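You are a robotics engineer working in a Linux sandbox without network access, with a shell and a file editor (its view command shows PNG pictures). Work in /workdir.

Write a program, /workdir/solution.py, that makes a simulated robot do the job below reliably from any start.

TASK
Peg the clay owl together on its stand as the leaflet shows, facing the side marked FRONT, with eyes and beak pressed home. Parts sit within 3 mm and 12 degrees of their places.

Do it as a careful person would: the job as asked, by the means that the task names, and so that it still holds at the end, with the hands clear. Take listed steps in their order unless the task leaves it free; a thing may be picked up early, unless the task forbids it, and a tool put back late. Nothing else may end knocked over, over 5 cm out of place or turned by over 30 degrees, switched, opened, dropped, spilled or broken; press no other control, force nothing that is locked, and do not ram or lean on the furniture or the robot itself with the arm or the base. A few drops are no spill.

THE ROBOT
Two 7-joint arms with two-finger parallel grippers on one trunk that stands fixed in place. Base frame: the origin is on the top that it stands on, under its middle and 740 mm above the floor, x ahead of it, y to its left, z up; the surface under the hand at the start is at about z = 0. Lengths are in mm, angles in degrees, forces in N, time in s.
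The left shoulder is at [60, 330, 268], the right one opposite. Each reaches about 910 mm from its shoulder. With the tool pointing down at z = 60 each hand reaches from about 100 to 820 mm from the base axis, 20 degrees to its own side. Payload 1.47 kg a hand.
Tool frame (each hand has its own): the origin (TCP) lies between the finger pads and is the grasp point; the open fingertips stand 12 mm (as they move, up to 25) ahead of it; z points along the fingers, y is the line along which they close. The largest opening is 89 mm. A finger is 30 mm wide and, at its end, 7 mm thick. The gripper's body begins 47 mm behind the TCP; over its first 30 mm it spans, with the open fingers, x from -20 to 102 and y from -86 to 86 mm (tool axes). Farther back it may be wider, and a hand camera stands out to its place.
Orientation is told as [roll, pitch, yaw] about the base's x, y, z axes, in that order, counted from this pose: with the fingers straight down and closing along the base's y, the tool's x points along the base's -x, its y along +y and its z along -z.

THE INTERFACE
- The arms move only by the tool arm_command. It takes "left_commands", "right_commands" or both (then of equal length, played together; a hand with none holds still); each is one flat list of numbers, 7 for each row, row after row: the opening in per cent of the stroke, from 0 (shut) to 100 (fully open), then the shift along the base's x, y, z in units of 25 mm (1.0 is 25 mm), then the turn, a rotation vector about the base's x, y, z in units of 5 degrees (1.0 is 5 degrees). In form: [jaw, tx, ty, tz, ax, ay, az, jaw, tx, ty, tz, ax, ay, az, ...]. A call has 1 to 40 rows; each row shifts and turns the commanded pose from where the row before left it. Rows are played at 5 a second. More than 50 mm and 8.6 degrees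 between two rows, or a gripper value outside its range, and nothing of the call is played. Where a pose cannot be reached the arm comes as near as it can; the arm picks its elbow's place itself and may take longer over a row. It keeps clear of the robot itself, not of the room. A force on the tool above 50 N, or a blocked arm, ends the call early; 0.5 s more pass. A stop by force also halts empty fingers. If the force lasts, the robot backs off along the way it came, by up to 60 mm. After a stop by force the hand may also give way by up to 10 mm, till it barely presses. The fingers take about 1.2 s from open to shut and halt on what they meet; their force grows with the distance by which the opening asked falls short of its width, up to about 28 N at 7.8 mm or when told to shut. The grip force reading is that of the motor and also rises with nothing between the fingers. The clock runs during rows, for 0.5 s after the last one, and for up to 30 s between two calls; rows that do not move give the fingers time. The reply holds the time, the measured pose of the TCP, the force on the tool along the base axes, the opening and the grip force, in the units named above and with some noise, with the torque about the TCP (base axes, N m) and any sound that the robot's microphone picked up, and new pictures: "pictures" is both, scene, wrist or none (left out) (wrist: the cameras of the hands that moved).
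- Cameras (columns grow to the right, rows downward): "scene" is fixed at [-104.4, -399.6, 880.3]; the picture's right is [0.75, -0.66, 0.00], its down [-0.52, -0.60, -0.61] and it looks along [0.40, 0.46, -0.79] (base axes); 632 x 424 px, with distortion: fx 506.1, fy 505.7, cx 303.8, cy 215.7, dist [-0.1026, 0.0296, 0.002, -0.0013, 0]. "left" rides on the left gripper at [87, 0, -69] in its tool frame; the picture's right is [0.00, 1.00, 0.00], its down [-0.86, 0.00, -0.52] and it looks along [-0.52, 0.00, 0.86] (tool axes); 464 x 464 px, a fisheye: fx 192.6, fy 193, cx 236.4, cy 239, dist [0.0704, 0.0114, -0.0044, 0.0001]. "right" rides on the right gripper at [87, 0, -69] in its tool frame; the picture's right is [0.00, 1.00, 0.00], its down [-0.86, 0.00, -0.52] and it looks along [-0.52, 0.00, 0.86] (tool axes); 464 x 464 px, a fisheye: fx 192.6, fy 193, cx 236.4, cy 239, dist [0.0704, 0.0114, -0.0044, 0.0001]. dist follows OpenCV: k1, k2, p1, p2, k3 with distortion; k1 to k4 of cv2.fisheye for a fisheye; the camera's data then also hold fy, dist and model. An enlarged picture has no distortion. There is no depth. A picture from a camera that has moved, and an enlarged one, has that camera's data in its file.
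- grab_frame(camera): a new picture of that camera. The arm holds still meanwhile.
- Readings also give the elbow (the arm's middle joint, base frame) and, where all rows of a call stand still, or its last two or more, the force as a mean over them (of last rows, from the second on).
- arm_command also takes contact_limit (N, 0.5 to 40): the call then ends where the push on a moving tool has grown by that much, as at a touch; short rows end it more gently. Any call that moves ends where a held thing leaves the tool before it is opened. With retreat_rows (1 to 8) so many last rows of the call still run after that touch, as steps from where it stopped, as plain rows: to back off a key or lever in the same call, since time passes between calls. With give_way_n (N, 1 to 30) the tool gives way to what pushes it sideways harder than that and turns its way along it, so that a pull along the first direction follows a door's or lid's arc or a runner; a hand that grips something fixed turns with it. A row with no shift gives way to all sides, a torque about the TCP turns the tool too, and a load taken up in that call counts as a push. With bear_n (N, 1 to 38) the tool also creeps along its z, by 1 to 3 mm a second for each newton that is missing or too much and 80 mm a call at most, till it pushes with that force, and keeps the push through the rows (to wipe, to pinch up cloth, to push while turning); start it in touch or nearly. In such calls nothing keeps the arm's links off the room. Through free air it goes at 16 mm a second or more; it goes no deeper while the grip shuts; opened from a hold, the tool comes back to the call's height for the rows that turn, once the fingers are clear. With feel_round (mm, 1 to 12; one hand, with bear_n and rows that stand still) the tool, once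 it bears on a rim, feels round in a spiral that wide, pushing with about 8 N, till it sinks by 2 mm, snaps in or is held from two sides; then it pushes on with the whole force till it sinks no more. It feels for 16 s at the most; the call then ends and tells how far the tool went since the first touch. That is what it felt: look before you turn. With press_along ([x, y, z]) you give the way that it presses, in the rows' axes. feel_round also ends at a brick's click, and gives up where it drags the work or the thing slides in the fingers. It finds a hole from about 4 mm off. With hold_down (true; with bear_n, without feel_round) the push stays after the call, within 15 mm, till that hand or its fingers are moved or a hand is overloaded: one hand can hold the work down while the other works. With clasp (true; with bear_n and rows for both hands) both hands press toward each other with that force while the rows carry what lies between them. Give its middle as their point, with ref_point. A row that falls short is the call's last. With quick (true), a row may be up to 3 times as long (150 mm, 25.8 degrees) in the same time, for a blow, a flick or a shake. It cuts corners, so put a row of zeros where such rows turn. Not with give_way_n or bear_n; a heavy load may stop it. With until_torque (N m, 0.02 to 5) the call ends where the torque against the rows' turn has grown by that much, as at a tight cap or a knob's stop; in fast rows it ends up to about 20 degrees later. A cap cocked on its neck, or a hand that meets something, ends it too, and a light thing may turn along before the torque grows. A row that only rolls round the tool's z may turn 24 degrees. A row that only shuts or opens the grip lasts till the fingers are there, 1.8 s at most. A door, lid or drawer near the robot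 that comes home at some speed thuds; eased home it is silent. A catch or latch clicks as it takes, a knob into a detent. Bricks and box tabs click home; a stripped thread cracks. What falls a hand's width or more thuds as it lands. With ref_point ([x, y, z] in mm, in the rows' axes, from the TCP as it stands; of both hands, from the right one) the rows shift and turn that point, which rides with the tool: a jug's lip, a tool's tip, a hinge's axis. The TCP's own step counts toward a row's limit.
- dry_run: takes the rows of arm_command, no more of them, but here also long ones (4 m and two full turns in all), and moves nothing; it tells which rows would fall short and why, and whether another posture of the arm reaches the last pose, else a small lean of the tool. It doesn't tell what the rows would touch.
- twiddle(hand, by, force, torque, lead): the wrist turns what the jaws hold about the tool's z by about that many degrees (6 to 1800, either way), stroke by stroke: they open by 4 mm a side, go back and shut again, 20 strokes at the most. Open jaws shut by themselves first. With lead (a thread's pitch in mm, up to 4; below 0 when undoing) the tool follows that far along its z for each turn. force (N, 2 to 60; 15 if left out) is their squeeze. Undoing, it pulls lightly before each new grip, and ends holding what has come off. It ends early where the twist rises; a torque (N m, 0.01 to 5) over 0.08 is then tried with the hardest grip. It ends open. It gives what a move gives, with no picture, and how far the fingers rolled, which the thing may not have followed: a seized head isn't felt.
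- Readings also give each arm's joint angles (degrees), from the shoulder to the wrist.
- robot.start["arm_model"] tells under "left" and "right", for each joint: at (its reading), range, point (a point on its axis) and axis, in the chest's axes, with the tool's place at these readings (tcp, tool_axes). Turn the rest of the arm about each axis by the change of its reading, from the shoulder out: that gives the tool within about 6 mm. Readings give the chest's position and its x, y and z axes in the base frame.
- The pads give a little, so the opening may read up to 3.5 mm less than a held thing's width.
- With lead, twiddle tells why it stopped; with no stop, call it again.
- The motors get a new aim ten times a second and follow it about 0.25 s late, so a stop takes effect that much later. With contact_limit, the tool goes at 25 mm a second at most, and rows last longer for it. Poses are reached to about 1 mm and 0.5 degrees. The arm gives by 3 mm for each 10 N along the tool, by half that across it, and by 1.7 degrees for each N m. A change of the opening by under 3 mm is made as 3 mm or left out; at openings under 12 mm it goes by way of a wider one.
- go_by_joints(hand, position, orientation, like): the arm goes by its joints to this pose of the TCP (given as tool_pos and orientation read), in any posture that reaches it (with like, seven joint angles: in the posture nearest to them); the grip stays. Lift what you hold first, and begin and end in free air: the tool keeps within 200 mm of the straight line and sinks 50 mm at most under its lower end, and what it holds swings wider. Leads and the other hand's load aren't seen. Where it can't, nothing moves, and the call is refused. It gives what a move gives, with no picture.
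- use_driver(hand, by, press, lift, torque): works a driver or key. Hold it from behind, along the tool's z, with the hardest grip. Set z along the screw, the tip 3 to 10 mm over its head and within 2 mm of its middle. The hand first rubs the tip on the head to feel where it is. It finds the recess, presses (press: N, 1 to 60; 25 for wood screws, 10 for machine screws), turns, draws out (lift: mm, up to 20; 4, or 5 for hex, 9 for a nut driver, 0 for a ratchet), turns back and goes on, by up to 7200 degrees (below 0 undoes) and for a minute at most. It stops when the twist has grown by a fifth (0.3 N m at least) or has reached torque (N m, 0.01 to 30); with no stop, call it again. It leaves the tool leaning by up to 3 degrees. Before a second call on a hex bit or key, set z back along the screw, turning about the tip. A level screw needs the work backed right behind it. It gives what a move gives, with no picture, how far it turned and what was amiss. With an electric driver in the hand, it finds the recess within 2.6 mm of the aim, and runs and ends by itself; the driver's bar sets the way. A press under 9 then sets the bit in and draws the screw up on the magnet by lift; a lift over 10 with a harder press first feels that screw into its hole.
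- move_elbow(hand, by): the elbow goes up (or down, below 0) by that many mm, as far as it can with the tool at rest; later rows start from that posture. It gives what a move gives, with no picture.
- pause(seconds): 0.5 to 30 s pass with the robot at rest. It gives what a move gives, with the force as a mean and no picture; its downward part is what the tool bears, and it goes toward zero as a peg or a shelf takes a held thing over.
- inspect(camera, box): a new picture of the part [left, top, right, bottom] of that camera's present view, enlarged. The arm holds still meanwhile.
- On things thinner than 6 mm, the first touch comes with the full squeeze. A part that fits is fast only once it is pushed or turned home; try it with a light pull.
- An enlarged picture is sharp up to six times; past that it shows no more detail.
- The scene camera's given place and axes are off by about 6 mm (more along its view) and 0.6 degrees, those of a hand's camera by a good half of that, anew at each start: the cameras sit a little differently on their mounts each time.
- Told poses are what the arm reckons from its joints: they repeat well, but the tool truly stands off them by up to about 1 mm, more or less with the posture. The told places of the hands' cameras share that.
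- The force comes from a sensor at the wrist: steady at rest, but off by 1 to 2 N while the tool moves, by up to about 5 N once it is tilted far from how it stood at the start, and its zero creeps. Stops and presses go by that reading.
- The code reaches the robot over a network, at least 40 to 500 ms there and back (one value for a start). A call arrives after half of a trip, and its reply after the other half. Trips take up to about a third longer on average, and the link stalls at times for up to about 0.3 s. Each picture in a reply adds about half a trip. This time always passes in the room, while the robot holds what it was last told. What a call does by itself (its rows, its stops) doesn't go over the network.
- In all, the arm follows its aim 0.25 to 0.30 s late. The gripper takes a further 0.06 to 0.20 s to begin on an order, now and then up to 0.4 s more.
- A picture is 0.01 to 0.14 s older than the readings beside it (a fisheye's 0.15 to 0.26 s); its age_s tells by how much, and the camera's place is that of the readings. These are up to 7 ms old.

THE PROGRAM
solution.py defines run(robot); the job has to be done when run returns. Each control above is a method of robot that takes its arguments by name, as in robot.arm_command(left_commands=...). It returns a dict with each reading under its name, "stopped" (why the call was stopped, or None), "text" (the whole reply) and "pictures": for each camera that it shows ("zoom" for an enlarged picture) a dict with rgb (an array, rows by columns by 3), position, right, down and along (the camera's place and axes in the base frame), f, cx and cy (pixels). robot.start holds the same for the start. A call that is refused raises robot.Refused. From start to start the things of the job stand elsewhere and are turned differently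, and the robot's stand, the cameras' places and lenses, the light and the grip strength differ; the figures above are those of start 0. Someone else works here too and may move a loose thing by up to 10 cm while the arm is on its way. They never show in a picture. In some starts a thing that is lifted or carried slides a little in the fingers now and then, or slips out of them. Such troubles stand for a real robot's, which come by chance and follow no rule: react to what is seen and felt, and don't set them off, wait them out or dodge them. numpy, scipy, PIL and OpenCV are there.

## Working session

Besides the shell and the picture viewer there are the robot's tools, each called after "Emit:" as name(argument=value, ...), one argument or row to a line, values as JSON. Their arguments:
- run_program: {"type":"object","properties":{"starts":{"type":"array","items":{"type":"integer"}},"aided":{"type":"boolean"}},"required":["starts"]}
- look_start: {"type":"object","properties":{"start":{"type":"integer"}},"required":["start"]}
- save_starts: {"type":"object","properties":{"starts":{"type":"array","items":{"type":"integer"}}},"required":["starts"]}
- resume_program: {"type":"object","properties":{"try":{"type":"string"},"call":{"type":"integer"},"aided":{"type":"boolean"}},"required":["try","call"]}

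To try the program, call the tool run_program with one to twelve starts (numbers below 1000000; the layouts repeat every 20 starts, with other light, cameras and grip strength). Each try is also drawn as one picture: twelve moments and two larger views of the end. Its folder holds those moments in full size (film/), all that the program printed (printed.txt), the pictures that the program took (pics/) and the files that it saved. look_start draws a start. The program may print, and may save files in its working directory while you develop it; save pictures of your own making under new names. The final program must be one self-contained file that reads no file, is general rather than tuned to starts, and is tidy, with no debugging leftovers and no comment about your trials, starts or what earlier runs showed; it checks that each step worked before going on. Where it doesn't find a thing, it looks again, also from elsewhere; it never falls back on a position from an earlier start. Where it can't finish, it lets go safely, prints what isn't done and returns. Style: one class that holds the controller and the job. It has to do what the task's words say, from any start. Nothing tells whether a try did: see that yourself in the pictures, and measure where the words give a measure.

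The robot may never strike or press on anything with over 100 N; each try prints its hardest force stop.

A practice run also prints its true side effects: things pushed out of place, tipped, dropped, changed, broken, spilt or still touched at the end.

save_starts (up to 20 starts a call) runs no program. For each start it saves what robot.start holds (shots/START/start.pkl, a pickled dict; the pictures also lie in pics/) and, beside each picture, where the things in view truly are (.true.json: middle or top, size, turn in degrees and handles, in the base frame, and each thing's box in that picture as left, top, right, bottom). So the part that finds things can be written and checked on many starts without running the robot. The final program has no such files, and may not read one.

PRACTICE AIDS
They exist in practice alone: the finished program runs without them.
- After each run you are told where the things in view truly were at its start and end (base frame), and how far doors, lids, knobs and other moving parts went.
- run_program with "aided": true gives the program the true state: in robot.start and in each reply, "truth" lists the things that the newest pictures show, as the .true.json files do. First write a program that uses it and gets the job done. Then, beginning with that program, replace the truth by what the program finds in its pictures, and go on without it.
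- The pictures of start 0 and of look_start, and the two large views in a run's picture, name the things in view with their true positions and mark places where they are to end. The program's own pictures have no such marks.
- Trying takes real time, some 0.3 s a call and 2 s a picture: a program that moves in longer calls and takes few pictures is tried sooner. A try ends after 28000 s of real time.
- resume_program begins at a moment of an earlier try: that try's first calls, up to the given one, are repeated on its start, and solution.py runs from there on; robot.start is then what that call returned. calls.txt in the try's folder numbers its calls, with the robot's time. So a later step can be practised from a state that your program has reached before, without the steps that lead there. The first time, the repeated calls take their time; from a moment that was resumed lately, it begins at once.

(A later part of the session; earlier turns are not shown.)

```bash
cd /workdir && cat src/i_handling.py; cat build.py; cat src/devtail.py 2>/dev/null || cat devtail.py
```

```text
    # ------------------------------------------------------------ planning grasps

    def lying_site(self, thing, T):
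        """Where a part lies, or is to lie."""
        poses = twins_of(thing.shape, T) if thing.shape.twins == 0 else [T]
        return new_site(thing.shape, poses, [0] * len(poses), [32 * Z] * len(poses), self.solids_near(T, thing))

    def seat_site(self, thing, step):
        """A part's seat; it may be let go somewhat short of it."""
        seat = self.seat_of(step)
        out = seat[:3, 2] * (step.slide + 10) - seat[:3, 1] * (4 if step.kind == "wing" else 0)
        options = [(T @ pose(Z * short), 1.2 * short, out - seat[:3, 2] * short)
                   for short, T in product((0, 2, 4), twins_of(thing.shape, seat))]
        return new_site(thing.shape, *zip(*options), self.solids_near(seat, thing))

    def seat_of(self, step):
        return self.named(step.carrier).T @ step.seat

    def solids_near(self, T, but):
        near = [t for t in self.standing(but) if norm(middle_of(t) - T[:3, 3]) < 180 + t.shape.reach]
        near.sort(key=lambda t: norm(middle_of(t) - T[:3, 3]))
        return as_solids(near) + [(np.eye(4), TRUNK.pieces)] + self.wall_solids

    def way_out(self, tool, out, balls, points, solids):
        """A free way for the hand from a pose, first by the given shift and then on into open air."""
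        hover = shifted(tool, out)
        ways = [Z, unit(Z - tool[:3, 2]), -tool[:3, 2]] + list(unit(ring(1, 1, 8)))
        stages = np.array([shifted(hover, way * length) for length in (5, 30, 55, 80, 110, 150) for way in ways])
        centres = balls[:, :3] @ tool[:3, :3].T + stages[:, None, :3, 3]
        for stage in stages[self.ball_room(centres, balls[:, 3] + 16, FLIGHT_FLOOR) > 0][:8]:
            if gaps(points, straight(hover, stage, 12), solids).min() > 1.5:
                return [tool, hover, stage]
        return None

    def least_strain(self, hand, tool):
        """About how awkward it is for an arm to work with its tool at a pose."""
        key = hand, np.round(tool[:3, 1:] * (10, 10, 0.035)).astype(int).tobytes()
        if key not in self.strains:
            joints = postures(hand, tool)[0]
            self.strains[key] = self.strain(hand, joints, True).min() if len(joints) else np.inf
        return self.strains[key]

    def access(self, hand, grasp, site, limit, thorough):
        """The best way for a hand to get to a site with a grasp, if that costs less than the limit."""
        costs, best = rough_costs(site, [grasp])[0], None
        for k in np.argsort(costs):
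            if costs[k] >= limit:
                break
            found = Record(cost=costs[k] + self.least_strain(hand, site.poses[k] @ grasp.tool))
            if thorough and found.cost < limit:
                if (hand, grasp.key, k) not in site.checked:
                    site.checked[hand, grasp.key, k] = self.close_check(hand, grasp, site, k)
                found = site.checked[hand, grasp.key, k]
            if found and found.cost < limit:
                best, limit = found, found.cost - 0.7
        return best

    def close_check(self, hand, grasp, site, k):
        """Checks all the way to one pose of a site, and finds how wide the jaws may open there."""
        tool, width, part = site.poses[k] @ grasp.tool, grasp.width, [(site.poses[k], site.shape.pieces)]
        passage = [shifted(tool, site.outs[k] * share) for share in (0, 0.1, 0.25, 0.45, 0.7, 1)]
        points = hand_points(width, width + 5, True)
        if gaps(points, tool, site.solids)[0] < LEAST_GAP:
            return None
        gap = gaps(points, passage, site.solids).min()
        if min(gap, gaps(hand_points(width + 5, width + 5, True), passage, part).min()) < LEAST_GAP:
            return None
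        balls = np.r_[hand_balls(width + 12), [[*apply(inverse(grasp.tool), site.shape.middle), site.shape.reach]]]
        way = self.way_out(tool, site.outs[k], balls, points, site.solids)
        if way is None:
            return None
        opening = next((width + more for more in (12, 8) if gaps(hand_points(width, width + more, True), passage,
                                                                 site.solids + part).min() > min(gap, 2.5) - 0.1), width + 5)
        return Record(cost=site.costs[k] + gap_cost(gap) + self.tracks_out(hand, way)[1].min(), way=way, opening=opening,
                      T=site.poses[k])

    def transfer(self, options, source, target, limit=40.0):
        """The best hand and grasp for taking a part from one site to another, or None."""
        best = None
        for first in range(0, len(options), 24):
            batch = [g for g in options[first:first + 24] if g.bound < limit]
            for site in (target, source):
                batch = [g for g, costs in zip(batch, rough_costs(site, batch)) if g.cost + costs.min() < limit]
            for grasp, hand in product(batch, HANDS):
                for thorough in (False, True):
                    put = self.access(hand, grasp, target, limit - grasp.bound, thorough)
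                    take = put and self.access(hand, grasp, source, limit - grasp.cost - put.cost, thorough)
                    if not take:
                        break
                else:
                    best = Record(cost=grasp.cost + put.cost + take.cost, hand=hand, grasp=grasp, take=take, put=put,
                                  target=target)
                    limit = best.cost - 0.7
        return best

    def free_places(self, thing):
        """Places on the table with room round them, the best first."""
        stand = self.named("stand").T[:3, 3]
        places = np.array(list(product(np.arange(150, 560, 30.0), np.arange(-480, 481, 30.0), [10])))
        room = np.min([piece_distance(p, apply(inverse(T), places)) for T, pieces in
                       as_solids(self.standing(thing)) + [(np.eye(4), TRUNK.pieces)] for p in pieces], 0)
        wide = self.ball_room((places + 150 * Z)[:, None], 0, -100)
        arms = np.min([norm(places[:, :2] - shoulder(hand)[:2]) for hand in HANDS], 0)
        worth = np.minimum(room, 90) + np.minimum(wide, 200) / 3 + np.minimum(arms, 300) / 3 - norm(places - stand) / 30
        worth += self.random.uniform(0, 15, len(worth))
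        return [p[:2] for p in places[np.argsort(-worth)][room[np.argsort(-worth)] > thing.shape.reach + 15]]

    def plan(self, thing, step):
        """How to take a part to its seat, or else to a place on the table from which it can be taken there."""
        self.map_obstacles()
        shape, source, seat = thing.shape, self.lying_site(thing, thing.T), self.seat_site(thing, step)
        options = grasps(shape, thing.T)
        best = self.transfer(options, source, seat, 30)
        if best:
            best.step = step
        places = self.free_places(thing) if not best or best.cost > 18 else []
        if not places or not self.transfer(options, source, source):
            return best
        limit = best.cost if best else 60
        later = {tilt: grasps(shape, laid(shape, (0, 0), 0, tilt)) for _, tilt in shape.lays}
        for i in range(24):
            place, yaw = places[i % len(places)], i * 137.5
            for letting, lying in shape.lays:
                extra = 4 + abs(letting - lying) / 8
                second = self.transfer(later[lying], self.lying_site(thing, laid(shape, place, yaw, lying)), seat,
                                       min(limit - extra, 26))
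                first = second and self.transfer(options, source, self.lying_site(thing, laid(shape, place, yaw, letting, 0.7)),
                                                 limit - extra - second.cost)
                if first:
                    best, first.step = first, None
                    best.cost += extra + second.cost
                    limit = best.cost - 2
            if best and i > best.cost / 5:
                break
        return best

    # ------------------------------------------------------------ handling parts

    def holds(self, hand):
        """Whether the part is still between the jaws; if not, its place is no longer known."""
        thing = self.held[hand]
        if thing and self.width(hand) < 2.5:
            LOG("LOST", thing.kind, self.width(hand))  #DEV
            self.held[hand] = None
            self.forget(thing)
        return self.held[hand] is not None

    def refit(self, thing, views, doubt, carrier=None):
        """Fits a part, and what is to carry it, anew to fresh views; tells whether it was found."""
        trials = [new_thing(thing.kind, thing.T, doubt)]
        if carrier:
            trials.append(new_thing(carrier.kind, carrier.T, (0.6, 0.05) if carrier.kind == "stand" else (0.7, 2)))
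        others = [t for t in self.things if t is not thing and t is not carrier]
        adjust(trials, views, others, (3.5, 2.5, 1.5, 1, 0.7, 0.5, 0.5))
        if trials[0].agreement < 0.7:
            found = recognise([thing.kind], views, others + trials[1:], middle_of(thing), 2 * thing.shape.area, self.random,
                              thing.T)
            LOG("  sought", round(trials[0].agreement, 2), found and round(found.agreement, 2))  #DEV
            if found and found.agreement > trials[0].agreement + 0.1:
                trials[0].T = nearest_twin(thing.shape, found.T, thing.T)
                adjust(trials, views, others, (1.5, 1, 0.7, 0.5))
        LOG("  refit", thing.kind, len(views), [(round(t.agreement, 2), t.seen) for t in trials], *misfit(thing.shape, trials[0].T, thing.T)); SHOW(thing.kind, views, trials)  #DEV
        if trials[0].agreement < 0.45:
            return False
        thing.T = trials[0].T
        if carrier and trials[1].agreement > 0.3:
            carrier.T = trials[1].T
        for hand in HANDS:
            if self.held[hand] is thing:
                thing.grip = inverse(self.tool(hand)) @ thing.T
        return True

    def close_up(self, hand, thing):
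        view = self.zoom(hand, middle_of(thing), 2 * thing.shape.reach + 25)
        view.slack = (0.15, 0.03)
        return view

    def take(self, thing, plan):
        """Picks a part up; tells whether it is in the hand."""
        hand, (tool, hover, stage) = plan.hand, plan.take.way
        self.set_jaws(hand, plan.take.opening)
        if not self.stage(hand, plan.take.way) or not self.unmoved(hand):
            return False
        before = apply(inverse(thing.T), apply(tool, 20 * Z))
        there = (self.move(hand, [stage, hover], rest=2, contact_limit=10)
                 and self.refit(thing, [self.close_up(hand, thing)], (0.8, 0.8, 0.3, 0.5, 0.5, 1.5)))
        shift = apply(thing.T, before) - apply(tool, 20 * Z)
        if there and norm(shift) < 2.5 and differ(thing.shape, thing.T, plan.take.T) < 4:
            tool = shifted(tool, shift)
            self.move(hand, [shifted(hover, shift), tool], step=3, contact_limit=5)
            LOG("  down", self.tool(hand)[:3, 3] - tool[:3, 3], self.reply[hand + "_force"])  #DEV
            if apart(self.tool(hand), tool)[0] < 2.5:
                self.set_jaws(hand, 0)
                LOG("  width", self.width(hand), plan.grasp.width, self.reply[hand + "_force"], self.reply[hand + "_grasp_force"])  #DEV
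                thing.grip = inverse(self.tool(hand)) @ thing.T
                self.held[hand] = thing
        self.move(hand, hover, step=8)
        self.move(hand, stage, rest=2)
        if self.holds(hand):
            self.refit(thing, [self.close_up(hand, thing)], (1.2, 6))
            return True
        self.forget(thing)
        return False

    def carry(self, hand, site):
        """Carries the held part to the way into a site; gives that way, or None."""
        self.map_obstacles()
        thing = self.held[hand]
        put = self.access(hand, Record(tool=inverse(thing.grip), width=self.held_width(hand)), site, 60, True)
        LOG("  carry", put and round(put.cost, 1))  #DEV
        if put and self.stage(hand, put.way) and self.move(hand, put.way[2], rest=1) and self.holds(hand):
            return put
        return None

    def held_width(self, hand):
        x, y, z = apply(self.held[hand].grip, self.held[hand].shape.skin).T
        y = y[(np.abs(x) < 15.5) & (z < fingertip(self.width(hand)))]
        return round(max(np.ptp(y) if len(y) else 0, self.width(hand)))

    def let_go(self, hand, put):
        """Opens the jaws and draws the hand back."""
        self.held[hand] = None
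        self.set_jaws(hand, put.opening)
        tool = self.tool(hand)
        self.move(hand, shifted(tool, put.way[1][:3, 3] - put.way[0][:3, 3]), step=5)
        self.move(hand, put.way[2], rest=1)

    def lay(self, hand, site):
        """Lays the held part down at a site; tells whether that could be done."""
        thing, put = self.held[hand], self.carry(hand, site)
        if put:
            self.move(hand, put.way[1])
            self.move(hand, put.way[0], step=3, contact_limit=4)
            self.let_go(hand, put)
            self.forget(thing)
        return not self.holds(hand)

    def insert(self, hand, step):
        """Sets the held part into its seat, lining it up under both hands' cameras."""
        thing, carrier, other = self.held[hand], self.named(step.carrier), OTHER[hand]
        put = self.carry(hand, self.seat_site(thing, step))
        if not put:
            return False
        seat = self.seat_of(step)
        home, short = inverse(seat) @ put.T, apply(inverse(seat), put.T[:3, 3])[2]
        self.move(hand, put.way[1], contact_limit=6)
        mouth = apply(seat, Z * (step.slide if step.slide > 12 else 0))
        keys = [mouth + seat[:3, 2] * 6, mouth + seat[:3, 2] * 0.5, mouth + seat[:3, 2] * 14, middle_of(thing)]
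        track = follow(hand, self.joints(hand), straight(put.way[1], put.way[0]) + straight(put.way[0], put.way[2], 30))[:, 0]
        self.set_jaws(other, STROKE)
        size, between_them = 2 * thing.shape.reach + 45, (mouth + middle_of(thing)) / 2
        views = []
        for _ in range(2):
            if self.aim(keys, views + [self.camera(hand)], [other], (20, 32), 230, thing, track):
                views.append(self.zoom(other, between_them, size))
        watching = bool(views)
        for attempt in range(4):
            if not self.holds(hand) or not self.refit(thing, views + [self.close_up(hand, thing)],
                                                      (1, 1.5) if attempt else (2, 6), carrier):
                self.move(hand, put.way[1:])
                return False
            ready = self.seat_of(step) @ home @ pose(Z * (step.slide + 2.5 - short))
            LOG("  off", *misfit(thing.shape, thing.T, ready))  #DEV
            lined_up = attempt and apart(thing.T, ready)[0] < 0.8 and apart(thing.T, ready)[1] < 2
            self.move(hand, ready @ inverse(thing.grip), step=4, rest=2)
            if lined_up:
                break
            views = [self.zoom(other, between_them, size)] if watching else []
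        goal = self.seat_of(step) @ home
        for limit, beyond in ((6, 0.5), (15, 3), (30, 8)):
            self.move(hand, goal @ pose(-Z * beyond) @ inverse(thing.grip), step=2, contact_limit=limit)
            LOG("  push", limit, *misfit(thing.shape, thing.T, goal), self.reply[hand + "_force"], self.width(hand)); SHOW("push", [self.zoom(other, between_them, size)], [thing])  #DEV
            if misfit(thing.shape, thing.T, goal)[0][2] < 0.7:
                break
        self.let_go(hand, put)
        views = [self.zoom(h, middle_of(thing), size) for h in HANDS if self.sees(h, middle_of(thing), [])]
        if self.refit(thing, views, (1.5, 4), carrier):
            LOG("  SEATED", thing.kind, *misfit(thing.shape, thing.T, self.seat_of(step)))  #DEV
            if norm(misfit(thing.shape, thing.T, self.seat_of(step))[0]) < 8:
                thing.step = step
                return True
        self.forget(thing)
        return False

    def do_step(self, step):
        for attempt in range(3):
            self.gather()
            plans = [(self.plan(t, step), t) for t in self.things if t.kind == step.kind and t.step is None]
            plans = [(plan, thing) for plan, thing in plans if plan]
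            if plans:
                plan, thing = min(plans, key=lambda p: p[0].cost)
                LOG("PLAN", step.kind, plan.hand, "direct" if plan.step else "relay", round(plan.cost, 1), middle_of(thing), "tilts", angle_between(plan.take.way[0][:3, 2], -Z).round(), angle_between(plan.put.way[0][:3, 2], -Z).round(), "in tool", apply(inverse(plan.grasp.tool), thing.shape.grips[0][0]))  #DEV
                if self.take(thing, plan):
                    if not plan.step:
                        self.lay(plan.hand, plan.target)
                    elif self.insert(plan.hand, step):
                        return True
                    if self.holds(plan.hand):
                        return False
        return False

    def build(self):
        if not self.get_bearings():
            print("Not done: the stand was not found.")
            return
        for step in STEPS:
            if not self.do_step(step):
                print("Not done:", step.kind)
                return


def run(robot):
    OwlBuilder(robot).build()
"build.py [final | resume STATE.pkl]"
import glob,sys,re
s=''.join(open(f).read() for f in sorted(glob.glob('/workdir/src/[a-z]_*.py')))
if sys.argv[1:2]==['final']:
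    out=[]
    for l in s.split('\n'):
        if '#DEV:' in l: out.append(re.match(' *',l)[0]+l.split('#DEV:')[1])
        elif '#DEV' not in l: out.append(l)
    s='\n'.join(out)
else:
    s+=open('/workdir/devtail.py').read()+'RESUME = %r\n'%(open(sys.argv[2],'rb').read() if sys.argv[1:2]==['resume'] else None)
open('/workdir/solution.py','w').write(s);compile(s,'s','exec');print(len(s.split('\n')),'lines')


# ---- dev
import time, pickle, traceback, builtins, os
np.set_printoptions(precision=2, suppress=True, linewidth=250, legacy='1.25')
_t0 = time.time(); _f = None; _n = [0]; _B = [None]; _calls = [0]
def LOG(*a):
    global _f
    if _f is None: _f = open('log.txt', 'w')
    builtins.print('%4d c%d' % (time.time() - _t0, _calls[0]), *a, file=_f, flush=True)
def SHOW(name, views, things):
    if not views: return
    os.makedirs('dbg', exist_ok=True); ims = []
    for v in views:
        im = np.clip(v.rgb * 1.1, 0, 255).astype(np.uint8)
        for t in things:
            P, N, C = outline(t.shape, t.T, v, v.robot + as_solids(o for o in things if o is not t))
            for u, c in zip(project(v, apply(t.T, P)), C):
                cv2.circle(im, tuple(np.round(u).astype(int)), 1, (255, 0, 0) if c == 'dark' else (0, 255, 255), -1)
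        ims.append(cv2.resize(im, (464, 464)))
    _n[0] += 1; f = 'dbg/%03d_c%d_%s' % (_n[0], _calls[0], name.replace(' ', ''))
    cv2.imwrite(f + '.jpg', np.hstack(ims)[..., ::-1])
    pickle.dump(dict(views=[dict(rgb=cv2.imencode('.png', np.clip(v.rgb * .7, 0, 255).round().astype(np.uint8))[1], T=v.T, lens=v.lens, hand=v.hand, slack=v.slack, reply=v.reply) for v in views],
                     things=[(t.kind, t.T) for t in things], known=[(t.kind, t.T) for t in _B[0].things]), open(f + '.pkl', 'wb'))
class Spy:
    def __init__(s, robot): s.r = robot; s.start = robot.start; s.Refused = robot.Refused; s.t = {}; s.go = []
    def __getattr__(s, name):
        def call(**k):
            t = time.time()
            r = getattr(s.r, name)(**k); _calls[0] += 1
            a = s.t.setdefault(name, [0, 0]); a[0] += 1; a[1] = round(a[1] + time.time() - t, 1)
            if name == 'go_by_joints':
                q = r[k['hand'] + '_joint angles']; s.go.append((k['hand'], _B[0].joints(k['hand']), k['like'], q))
                if np.abs(np.array(q) - k['like']).max() > 8: LOG('QERR', np.array(q) - k['like'], np.round(k['like']))
            for key in r:
                if 'sound' in key or 'heard' in key: LOG('SOUND', r[key])
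            return r
        return call
_view_of = OwlBuilder.view_of
def _v(self, c, p):
    v = _view_of(self, c, p); v.reply = {k: x for k, x in self.reply.items() if k not in ('pictures', 'truth', 'text')}; return v
OwlBuilder.view_of = _v
def _state(b):
    return dict(things=[(t.kind, t.T, None if t.step is None else [s is t.step for s in STEPS].index(True), t.agreement) for t in b.things],
                reply={k: x for k, x in b.reply.items() if k not in ('pictures', 'truth')},
                **{k: getattr(b, k) for k in ('jaws', 'walls', 'wall_solids', 'edges', 'gains', 'lenses', 'told_mounts', 'mounts')})
def _restore(b, st):
    for k, v in st.items(): setattr(b, k, v)
    b.things = []
    for kind, T, step, ag in st['things']:
        t = new_thing(kind, T); t.step = None if step is None else STEPS[step]; t.agreement = ag; b.things.append(t)
_do_step = OwlBuilder.do_step
def _d(self, step):
    k = [s is step for s in STEPS].index(True)
    if any(t.step is step for t in self.things): return True
    LOG('==== STEP', k, step.kind, 'clock', self.reply['clock']); pickle.dump(_state(self), open('state%d.pkl' % k, 'wb'))
    return _do_step(self, step)
OwlBuilder.do_step = _d
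def run(robot):
    spy = Spy(robot)
    try:
        if RESUME:
            st = pickle.loads(RESUME); now = robot.start
            pic = dict(rgb=np.tile(np.uint8([70, 100, 80]), (9, 9, 1)), position=[0, 0, 0], right=X, down=Y, along=Z, f=1, cx=0, cy=0)
            spy.start = dict(st['reply'], pictures={h: pic for h in HANDS})
            b = _B[0] = OwlBuilder(spy); _restore(b, st); b.get_bearings = lambda: True; b.settle()
        else: b = _B[0] = OwlBuilder(spy)
        b.build()
    except Exception:
        LOG(traceback.format_exc()); print(traceback.format_exc()[-600:])
    LOG('END', spy.t, 'clock', _B[0].reply['clock']); pickle.dump(spy.go, open('go.pkl', 'wb')); pickle.dump(_state(_B[0]), open('state_end.pkl', 'wb'))
```

```bash
cd /workdir && cat sim.py && cat t15.py && cat t14.py && ls runs/006_start1 runs/006_start1/dbg && cat runs/006_start1/log.txt
```

```text
import os;os.environ['OPENBLAS_NUM_THREADS']='1'
"offline planner test with truth"
import glob,sys,json,pickle,time
_s=''.join(open(f).read() for f in sorted(glob.glob('/workdir/src/[a-z]_*.py')));open('/tmp/all.py','w').write(_s);exec(compile(_s,'/tmp/all.py','exec'))
np.set_printoptions(precision=2,suppress=True,linewidth=200,legacy='1.25')
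def LOG(*a):
    if os.environ.get('V'): print(*a)
def SHOW(*a): pass
def truth(n):
    T={}
    for c in('scene','left','right'):
        for t in json.load(open(f'shots/{n}/pics/000_{c}.true.json'))['things']: T[t['name'],tuple(t['centre'])]=t
    return list(T.values())
class Fake:
    class Refused(Exception): pass
    def __init__(s,n): s.start=pickle.load(open(f'shots/{n}/start.pkl','rb')); s.r=dict(s.start,stopped=None); s.n=0
    def arm_command(s,**k):
        s.r=dict(s.r,text='');s.n+=1
        for hand in HANDS:
            if hand+'_commands' in k:
                T=tool_pose(s.r,hand);W=[]
                for r in np.reshape(k[hand+'_commands'],(-1,7)):
                    assert norm(r[1:4])<=2 and norm(r[4:])*5<=8.6
                    T=pose(T[:3,3]+r[1:4]*25,turn(r[4:]*5)@T[:3,:3]);W.append(T);s.rows+=1
                s.r[hand+'_joint angles']=follow(hand,s.r[hand+'_joint angles'],W)[-1,0];s.r[hand+'_tool_pos']=T[:3,3];s.r[hand+'_orientation']=orientation_of(T);s.r[hand+'_width']=r[0]*.888
        return s.r
    rows=0
    def pause(s,seconds): return s.r
def world(n):
    b=OwlBuilder(Fake(n)); tr=truth(n)
    st=np.array([t for t in tr if 'tall' in t['name']][0]['centre'][:2])-[63,200]
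    b.edges=np.array([st+[-430,-600],st+[388,600]])
    import builtins
    g=globals(); old=g['table_edges']; g['table_edges']=lambda f:(b.edges,(False,True)); ff=b.find_fixtures; b.find_fixtures=lambda f:None; b.find_room([]); g['table_edges']=old
    b.things=[new_thing('stand',level(*st,0))]
    for t in tr:
        k=t['name'].replace('owl ','').replace('ear ','').replace('peg ',''); s=SHAPES[k]; y,ti=t['yaw'],t['tilt']
        R={'wing':turn(Z*(y+90))@(turn(-X*ti) if ti<85 else turn(Y*ti)),'head':turn(Z*(y+90)),'body':turn(Z*(y+90))}.get(k,turn(Z*(y+(0 if s.grips else 90)))@turn(X*ti))
        T=pose(t['centre']-R@s.middle,R); lo=lowest(s,T)
        if lo<2: T=shifted(T,-Z*lo)
        elif k in('eye','beak'): T[2,3]=22
        b.things.append(new_thing(k,T))
    return b
def tryall(b,tag,moves=True):
    out=[]
    for step in STEPS:
        t0=time.time()
        plans=[(b.plan(t,step),t) for t in b.things if t.kind==step.kind and t.step is None]
        ok=[p for p in plans if p[0]]
        if not plans: out.append(step.kind+':absent');continue
        if not ok: out.append(step.kind+':NONE@%s(%.0fs)'%(middle_of(plans[0][1]).round(),time.time()-t0)); th=plans[0][1]
        else:
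            p,th=min(ok,key=lambda p:p[0].cost); t1=time.time()
            o='%s:%s%s %.0f %d/%d'%(step.kind,p.hand[0],'' if p.step else ' RELAY',p.cost,angle_between(p.take.way[0][:3,2],-Z),angle_between(p.put.way[0][:3,2],-Z))
            if p.step and norm(p.put.T[:3,3]-b.seat_of(step)[:3,3])>1: o+=' short%.0f'%norm(p.put.T[:3,3]-b.seat_of(step)[:3,3])
            if moves:
                n0=b.robot.n;r0=b.robot.rows; b.robot.r[p.hand+'_width']=b.reply[p.hand+'_width']=p.take.opening
                if not b.stage(p.hand,p.take.way): o+=' NOSTAGE1'
                b.held[p.hand]=th; th.grip=inverse(p.grasp.tool)
                if not b.stage(p.hand,p.put.way): o+=' NOSTAGE2'
                b.held[p.hand]=None; o+=' m%d/%d'%(b.robot.n-n0,b.robot.rows-r0)
            out.append(o+' (%.0f+%.0fs)'%(t1-t0,time.time()-t1))
        th.T=b.seat_of(step); th.step=step
    print(tag,' | '.join(out),flush=True)
if __name__=='__main__':
    for n in map(int,sys.argv[1:]): tryall(world(n),n)
from t13 import *
data,data2=pickle.load(open('runs/009_start1/exp.pkl','rb'))
d8,d82,_,_=pickle.load(open('runs/008_start1/exp.pkl','rb'))
C=[(d[4],3 if 'upper' in d[5] else 4) for d in d8 if d[4] is not None and d[5]]+[(d[3],4) for d in d82 if d[6]]
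C+=[(q,4) for h,a,by,q,t,txt in data2 if h=='right' and abs(q[0]-a[0]-63)<1]
for q,l in C:
    R,p=link_frames('right',q);n=R[0,l].T@-Y; e=p[0,4]
    c,r,ll=arm_balls('right',q,hand_balls(89));g=(c[0,:,1]+600-r);j=g.argmin()
    print(l,n,'support from elbow centre',round(e[1]+600),ARM_BALLS[j],round(g[j]))
print([(n,(np.array([t for t in truth(n) if 'tall' in t['name']][0]['centre'][:2])-[63,200]).tolist(),np.round(Fake(n).start['right_joint angles'][:4]).tolist()) for n in range(20)])
from t13 import *
from collections import Counter
data,data2,edges,obst=pickle.load(open('runs/008_start1/exp.pkl','rb'))
b=world(1);b.map_obstacles()
def other(hand,Q,oq):
    c,r,l=arm_balls(hand,Q,hand_balls(40));o,ro,_=arm_balls(OTHER[hand],oq,hand_balls(40));return ball_gap(c,r,o[0],ro).min()
def feats(hand,a,q,oq):
    Q=np.linspace(a,q,20);P=link_frames(hand,Q)[1];p=pairs(hand,Q)
    c,r,l=arm_balls(hand,Q,hand_balls(40));k=l>=2
    f={k:v for k,v in p.items() if k[1]-k[0]>2 and k!=(6,9)}
    f['other']=other(hand,Q,oq)
    for n,bx in zip(('front','left','right','trunk1','trunk2','mast'),b.obstacles): f[n]=(box_distance(bx,c[:,k])-r[k]).min()
    f['table']=(c[:,k,2]-r[k]).min();f['agil']=agility(hand,q)[0]*1000;f['agil0']=agility(hand,Q).min()*1000
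    f['sink']=50+P[:,8,2].min()-min(P[0,8,2],P[-1,8,2]);f['elbz']=P[-1,4,2];f['elbx']=P[-1,4,0];f['q4']=180-q[3];f['room']=joint_room(q);f['q6']=q[5]+95;f['q2']=abs(q[1])
    return f
if __name__=='__main__':
  print(edges,Counter(d[5] for d in data))
  F=[feats(*d[:4]) for d in data];ref=np.array([d[4] is None for d in data]);err=np.array([np.abs(d[4]-d[2]).max() if d[4] is not None else np.nan for d in data])
  pickle.dump(F,open('/tmp/F.pkl','wb'))
  print(np.nanpercentile(err,[50,75,90,95,99,100]))
  for k in F[0]:
    v=np.array([f[k] for f in F]);o=np.argsort(v)
    print(k,' '.join('%d:%d/%d'%(v[i].max(),100*ref[i].mean(),100*(err[i]>8).mean()) for i in np.split(o,[10,20,40,70,110,160,250,400,650])))
  print(Counter((str(d[5])[-70:-35],d[6]) for d in data2).most_common(12), set(k for d in data2 for k in d[7]))
runs/006_start1:
calls.txt
dbg
film
film.png
go.pkl
log.txt
pics
printed.txt
solution.py
state0.pkl
state1.pkl
state2.pkl
state_end.pkl

runs/006_start1/dbg:
001_c33_stand.jpg
001_c33_stand.pkl
002_c51_lowblock.jpg
002_c51_lowblock.pkl
003_c58_tallblock.jpg
003_c58_tallblock.pkl
004_c68_examine.jpg
004_c68_examine.pkl
005_c71_examine.jpg
005_c71_examine.pkl
006_c81_examine.jpg
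006_c81_examine.pkl
007_c96_examine.jpg
007_c96_examine.pkl
008_c96_examine.jpg
008_c96_examine.pkl
009_c101_examine.jpg
009_c101_examine.pkl
010_c101_examine.jpg
010_c101_examine.pkl
011_c106_examine.jpg
011_c106_examine.pkl
012_c111_examine.jpg
012_c111_examine.pkl
013_c111_examine.jpg
013_c111_examine.pkl
014_c118_examine.jpg
014_c118_examine.pkl
015_c129_examine.jpg
015_c129_examine.pkl
016_c129_examine.jpg
016_c129_examine.pkl
017_c144_examine.jpg
017_c144_examine.pkl
018_c151_foot.jpg
018_c151_foot.pkl
019_c156_foot.jpg
019_c156_foot.pkl
020_c169_foot.jpg
020_c169_foot.pkl
021_c172_foot.jpg
021_c172_foot.pkl
022_c175_push.jpg
022_c175_push.pkl
023_c177_push.jpg
023_c177_push.pkl
024_c182_foot.jpg
024_c182_foot.pkl
025_c191_foot.jpg
025_c191_foot.pkl
026_c196_foot.jpg
026_c196_foot.pkl
027_c234_examine.jpg
027_c234_examine.pkl
028_c246_foot.jpg
028_c246_foot.pkl
029_c251_foot.jpg
029_c251_foot.pkl
030_c271_foot.jpg
030_c271_foot.pkl
031_c274_foot.jpg
031_c274_foot.pkl
032_c277_push.jpg
032_c277_push.pkl
033_c281_foot.jpg
033_c281_foot.pkl
034_c288_tail.jpg
034_c288_tail.pkl
035_c321_examine.jpg
035_c321_examine.pkl
036_c326_tail.jpg
036_c326_tail.pkl
037_c352_examine.jpg
037_c352_examine.pkl
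038_c357_tail.jpg
038_c357_tail.pkl
  30 c33 fixture stand [360.16  -0.24  -0.18] [0.9, 0.55, 0.57, 0.55]
  30 c33 mounts [(array([-1.32,  0.45, -7.03]), array([0.13, 0.16, 0.34])), (array([-0.5 , -0.22, -4.71]), array([0.06, 0.02, 0.17]))]
  38 c45 forget leaflet
  45 c51 fixture low block [ 330.32 -220.03    0.12] [0.99]
  49 c58 fixture tall block [422.7  199.85  -0.05] [1.0, 0.58]
  50 c58 spots [(array([505., 130.,   4.]), 'brown', 1129, 3), (array([473.,  52.,  10.]), 'orange', 343, 4), (array([246.,  -4.,   9.]), 'orange', 312, 3), (array([ 214., -188.,    2.]), 'brown', 419, 4), (array([102.,  32.,   6.]), 'brown', 963, 2), (array([289., 203.,  20.]), 'grey', 2420, 3), (array([ 310., -249.,   27.]), 'grey', 373, 4), (array([ 353., -292.,   20.]), 'grey', 280, 3), (array([ 359., -246.,   22.]), 'brown', 174, 2), (array([399., 325.,  34.]), 'grey', 2671, 2), (array([ 451., -435.,   17.]), 'grey', 323, 2), (array([439., 121.,   6.]), 'brown', 96, 2), (array([ 288., -225.,   20.]), 'grey', 105, 4), (array([ 379., -234.,   16.]), 'grey', 148, 2), (array([ 373., -192.,   20.]), 'grey', 119, 2), (array([155.,   1.,  10.]), 'brown', 81, 1), (array([ 380., -269.,   19.]), 'grey', 64, 2)]
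  55 c65 QERR [-10.53  -0.67  10.66   0.32  -0.78  -0.6    0.6 ] [ 58.   3. -47. 132.  31.  38.  18.]
  57 c68 examine [505.31 129.61   4.12] brown 1129 2 ('wing', 0.98, array([498.04, 134.6 ,   6.43]), 65, 0.3)
  60 c71 examine [472.67  52.29   9.53] orange 343 2 ('foot', 0.98, array([470.2 ,  53.56,   9.27]), 39, 0.8)
  67 c81 examine [246.03  -4.41   9.03] orange 312 2 ('foot', 1.0, array([244.22,  -1.89,   9.31]), 39, 0.8)
  76 c96 examine [ 213.66 -187.78    2.33] brown 419 2 ('tail', 0.97, array([ 216.02, -180.82,    7.26]), 92, 1.2)
  76 c96 examine [102.14  31.93   5.67] brown 963 2 ('wing', 0.95, array([103.34,  33.18,   5.77]), 65, -0.3)
  81 c101 examine [288.61 203.03  20.31] grey 2420 2 ('head', 1.0, array([287.59, 205.06,  20.48]), 0, 0.4)
  82 c101 examine [ 309.77 -248.83   27.25] grey 373 2 ('eye', 0.93, array([ 308.68, -245.64,   22.8 ]), 0, 11.7)
  87 c106 examine [ 353.4  -292.44   20.  ] grey 280 2 ('eye', 0.13, array([ 350.6 , -288.7 ,   19.59]), 27, 9.3)
  92 c111 examine [ 353.4  -292.44   20.  ] grey 280 3 ('eye', 0.14, array([ 339.33, -279.38,   25.32]), 106, 12.7)
  92 c111 examine [ 358.72 -246.21   22.26] brown 174 2 ('beak', 0.94, array([ 355.36, -243.29,   25.5 ]), 4, 10.1)
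  99 c118 examine [399.11 324.8   33.68] grey 2671 2 ('body', 0.99, array([397.83, 325.91,  33.1 ]), 0, 0.3)
  99 c118 dots [] []
 101 c121 dots [-0.05] []
 104 c125 dots [-0.05] [0.34]
 108 c129 examine [ 450.83 -435.49   16.61] grey 323 2 ('eye', 0.98, array([ 447.05, -431.83,   11.85]), 0, 0.7)
 109 c129 examine [438.8  120.98   6.05] brown 96 2 ('tuft', 0.94, array([436.89, 119.71,   6.59]), 95, 0.5)
 127 c144 examine [155.05   0.7   10.  ] brown 81 2 ('tuft', 0.99, array([150.97,  12.16,   6.6 ]), 95, 0.5)
 127 c144 ==== STEP 0 foot clock 194.9
 133 c144 PLAN foot left direct 6.4 [470.2   53.56   8.74] tilts 39.0 0.0 in tool [-5.    0.   20.99]
 141 c151   refit foot 1 [(1.0, 104)] [-0.28 -0.39  0.49] 0.27465986353154415
 143 c152   down [0.54 0.29 0.16] [3.6, 2.4, 1.1]
 144 c153   width 19.2 20 [3.4, 2.2, 1.1] 28.0
 147 c156   refit foot 1 [(0.72, 98)] [-0.33  0.25  0.23] 1.1960124882307794
 147 c156   carry 3.5
 167 c169   refit foot 3 [(0.87, 155), (0.9, 361)] [ 0.08 -0.14 -0.23] 0.3833444744929649
 167 c169   off [-0.11  0.01  7.78] 0.4389486504763118
 170 c172   refit foot 2 [(0.73, 63), (0.9, 229)] [-0.1  -0.34 -0.21] 0.5238065822507164
 170 c172   off [ 0.57  0.07 -0.29] 0.5648560227056113
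 173 c174 STOP stopped in row 7 (left hand): the force on the tool changed by as much as was asked; the commanded pose now lies on the row's line, as far along as the tool got
 173 c174   push 6 [-0.58 -0.36  3.81] 0.2574528186109679 [-0.6, 0.3, -0.4] 19.2
 175 c176   push 15 [ 0.    0.13 -1.73] 0.41044042699726596 [-3.3, 4.7, 5.6] 19.2
 179 c182   refit foot 2 [(0.97, 146), (0.99, 136)] [ 0.31  0.06 -0.43] 1.4874955310578744
 179 c182   SEATED foot [ 0.19  0.23 -0.11] 1.1733949606456946
 179 c182 ==== STEP 1 foot clock 257.6
 203 c182 PLAN foot right relay 16.0 [244.22  -1.89   8.78] tilts 1.0 1.0 in tool [-0.    0.   16.49]
 221 c191   refit foot 1 [(0.99, 152)] [-0.16  0.53 -0.19] 0.2554011783015569
 222 c192   down [-0.22  1.09  0.21] [0.0, 0.0, -0.1]
 223 c193   width 19.2 20 [-0.1, 0.2, 0.0] 28.0
 226 c196   refit foot 1 [(0.84, 159)] [0.73 0.42 0.03] 1.5747933284883378
 226 c196   carry 0.0
 229 c198 REFUSED right it found no way there; nothing moved [-52.  20. 116. 148. -42.  21. -44.] [-63.   4. 129. 154. -40. -13.  23.]
 231 c200 REFUSED right it found no way there; nothing moved [-69.  -5.  87. 128. -67.  -5. -25.] [-88. -29.  58. 106. -96. -31.  -2.]
 243 c212 forget foot
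 248 c219 QERR [-0.18 -1.96 -1.55  1.73  9.32 -1.82 -8.43] [-108.  -56.   77.  113. -115.  -12.  137.]
 249 c220 QERR [  4.69   9.95   1.05  -1.24 -10.41   7.26   6.05] [-89. -54.  69. 122. -42.  52. 136.]
 254 c227 spots [(array([ 331., -425.,   10.]), 'orange', 329, 1), (array([ 353., -295.,   10.]), 'grey', 287, 1), (array([ 287., -224.,   10.]), 'grey', 192, 1), (array([ 375., -230.,   10.]), 'grey', 135, 1), (array([ 371., -191.,   10.]), 'grey', 99, 1), (array([ 379., -269.,   10.]), 'grey', 87, 1), (array([ 379., -246.,   10.]), 'grey', 68, 1)]
 259 c234 examine [ 330.84 -425.23   10.  ] orange 329 2 ('foot', 1.0, array([ 330.28, -421.04,    9.26]), 39, 0.7)
 261 c234 PLAN foot right direct 11.8 [ 330.28 -421.04    8.74] tilts 69.0 30.0 in tool [-10.5  -0.   20. ]
 266 c237 REFUSED right it found no way there; nothing moved [-49. -58.  27. 148.  67.  52.  59.] [  2. -90. -28. 165. 122.  35.  81.]
 268 c239 QERR [-15.43  10.04   8.33   2.5   -2.2   14.59  13.52] [  4. -81. -41. 165. 125.  30. 106.]
 268 c240 QERR [-15.75  11.7   14.18   4.3  -12.29  12.1   29.26] [  5. -84. -49. 165. 149.  18.  87.]
 269 c241 QERR [-16.92  13.97  14.47   4.17 -10.52  12.89  29.74] [  6. -88. -52. 165. 150.  21.  86.]
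 273 c246   refit foot 1 [(1.0, 125)] [-1.93 -0.    0.15] 0.15863015862819077
 275 c247   down [-0.17 -0.22 -0.05] [-0.1, 0.5, 0.1]
 276 c248   width 18.0 18 [-0.3, 0.5, 0.0] 27.8
 279 c251   refit foot 1 [(0.93, 95)] [ 0.41 -0.16 -0.04] 1.4199984146994682
 279 c251   carry 5.1
 293 c254 REFUSED right it found no way there; nothing moved [  8. -67. -71. 166. 116. -11.  62.] [ 20. -25. -22. 165.  57.  23.  82.]
 316 c271   refit foot 3 [(0.84, 246), (0.94, 315)] [ 0.59 -0.12  0.09] 2.211908381941192
 316 c271   off [ 0.79 -0.18  7.57] 2.220565938941907
 319 c274   refit foot 2 [(0.83, 169), (0.89, 172)] [-0.15 -0.11 -0.13] 0.35953785832189233
 319 c274   off [-0.2   0.5   0.51] 0.4565355069884911
 321 c276   push 6 [ 0.24  0.19 -0.79] 0.3443439298612338 [-0.3, 0.9, -0.1] 18.0
 325 c281   refit foot 1 [(0.83, 66), (0.79, 121)] [ 0.8   0.75 -2.49] 1.4384389613715631
 325 c281   SEATED foot [0.86 0.95 0.58] 1.1217019097965992
 325 c281 ==== STEP 2 tail clock 440.6
 326 c281 PLAN tail right direct 16.5 [ 216.02 -180.82    6.42] tilts 22.0 70.0 in tool [ 8.5   0.   21.52]
 333 c288   refit tail 1 [(1.0, 164)] [ 0.76 -0.1   0.16] 0.27211837471163663
 335 c289   down [-0.09  0.86 32.03] [0.2, 0.3, 0.0]
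 336 c291 forget tail
 348 c306 spots [(array([ 216., -185.,   10.]), 'brown', 452, 2), (array([ 355., -289.,   23.]), 'grey', 308, 2), (array([ 293., -222.,   10.]), 'grey', 134, 1), (array([ 380., -265.,    8.]), 'grey', 62, 2), (array([ 350., -316.,   10.]), 'grey', 77, 1), (array([ 384., -227.,   10.]), 'grey', 62, 1), (array([ 379., -187.,   10.]), 'grey', 55, 1), (array([ -43., -356.,   10.]), 'grey', 51, 1), (array([ 384., -243.,   10.]), 'grey', 49, 1), (array([ 284., -246.,   10.]), 'grey', 46, 1)]
 351 c312 REFUSED right it found no way there; nothing moved [  82.  -39.  -20.  158.  152.  -47. -125.] [ 132.  -13.   -8.  158.  156.  -69. -126.]
 352 c314 REFUSED right it found no way there; nothing moved [ 106.  -26.  -13.  158.  154.  -58. -126.] [ 132.  -13.   -8.  158.  156.  -69. -126.]
 352 c315 REFUSED right it found no way there; nothing moved [ 106.  -26.  -13.  158.  154.  -58. -126.] [ 132.  -13.   -8.  158.  156.  -69. -126.]
 358 c321 examine [ 215.63 -185.27   10.44] brown 452 2 ('tail', 0.97, array([ 215.25, -179.94,    6.67]), 92, 0.5)
 359 c321 PLAN tail right direct 17.7 [ 215.25 -179.94    6.31] tilts 22.0 70.0 in tool [ 8.5   0.   21.52]
 364 c326   refit tail 1 [(0.99, 163)] [-0.19 -0.04  0.33] 0.3662445137124217
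 365 c327   down [ 0.81  0.01 31.41] [-0.1, 0.1, 0.0]
 367 c329 forget tail
 375 c342 spots [(array([ 214., -186.,    9.]), 'brown', 355, 3), (array([ 352., -288.,   27.]), 'grey', 200, 4), (array([ 289., -222.,   26.]), 'grey', 65, 3), (array([ -40., -358.,   10.]), 'grey', 139, 1), (array([ 377., -265.,    3.]), 'grey', 58, 2), (array([ 383., -227.,   10.]), 'grey', 81, 1), (array([ 379., -187.,   10.]), 'grey', 59, 1), (array([ 385., -267.,   10.]), 'grey', 49, 1)]
 383 c352 examine [ 214.46 -186.06    9.29] brown 355 2 ('tail', 0.98, array([ 215.38, -179.64,    6.83]), 93, 0.7)
 383 c352 PLAN tail right direct 17.4 [ 215.38 -179.64    6.34] tilts 23.0 70.0 in tool [ 8.5   0.   21.52]
 389 c357   refit tail 1 [(1.0, 165)] [-0.18 -0.1   0.29] 0.3499103932969477
 390 c358   down [ 0.62  0.28 30.63] [-0.2, 0.4, 0.4]
 391 c360 forget tail
 391 c360 END {'go_by_joints': [137, 151.4], 'pause': [55, 30.3], 'inspect': [84, 37.8], 'grab_frame': [22, 10.8], 'arm_command': [55, 77.1]} clock 557.6
```

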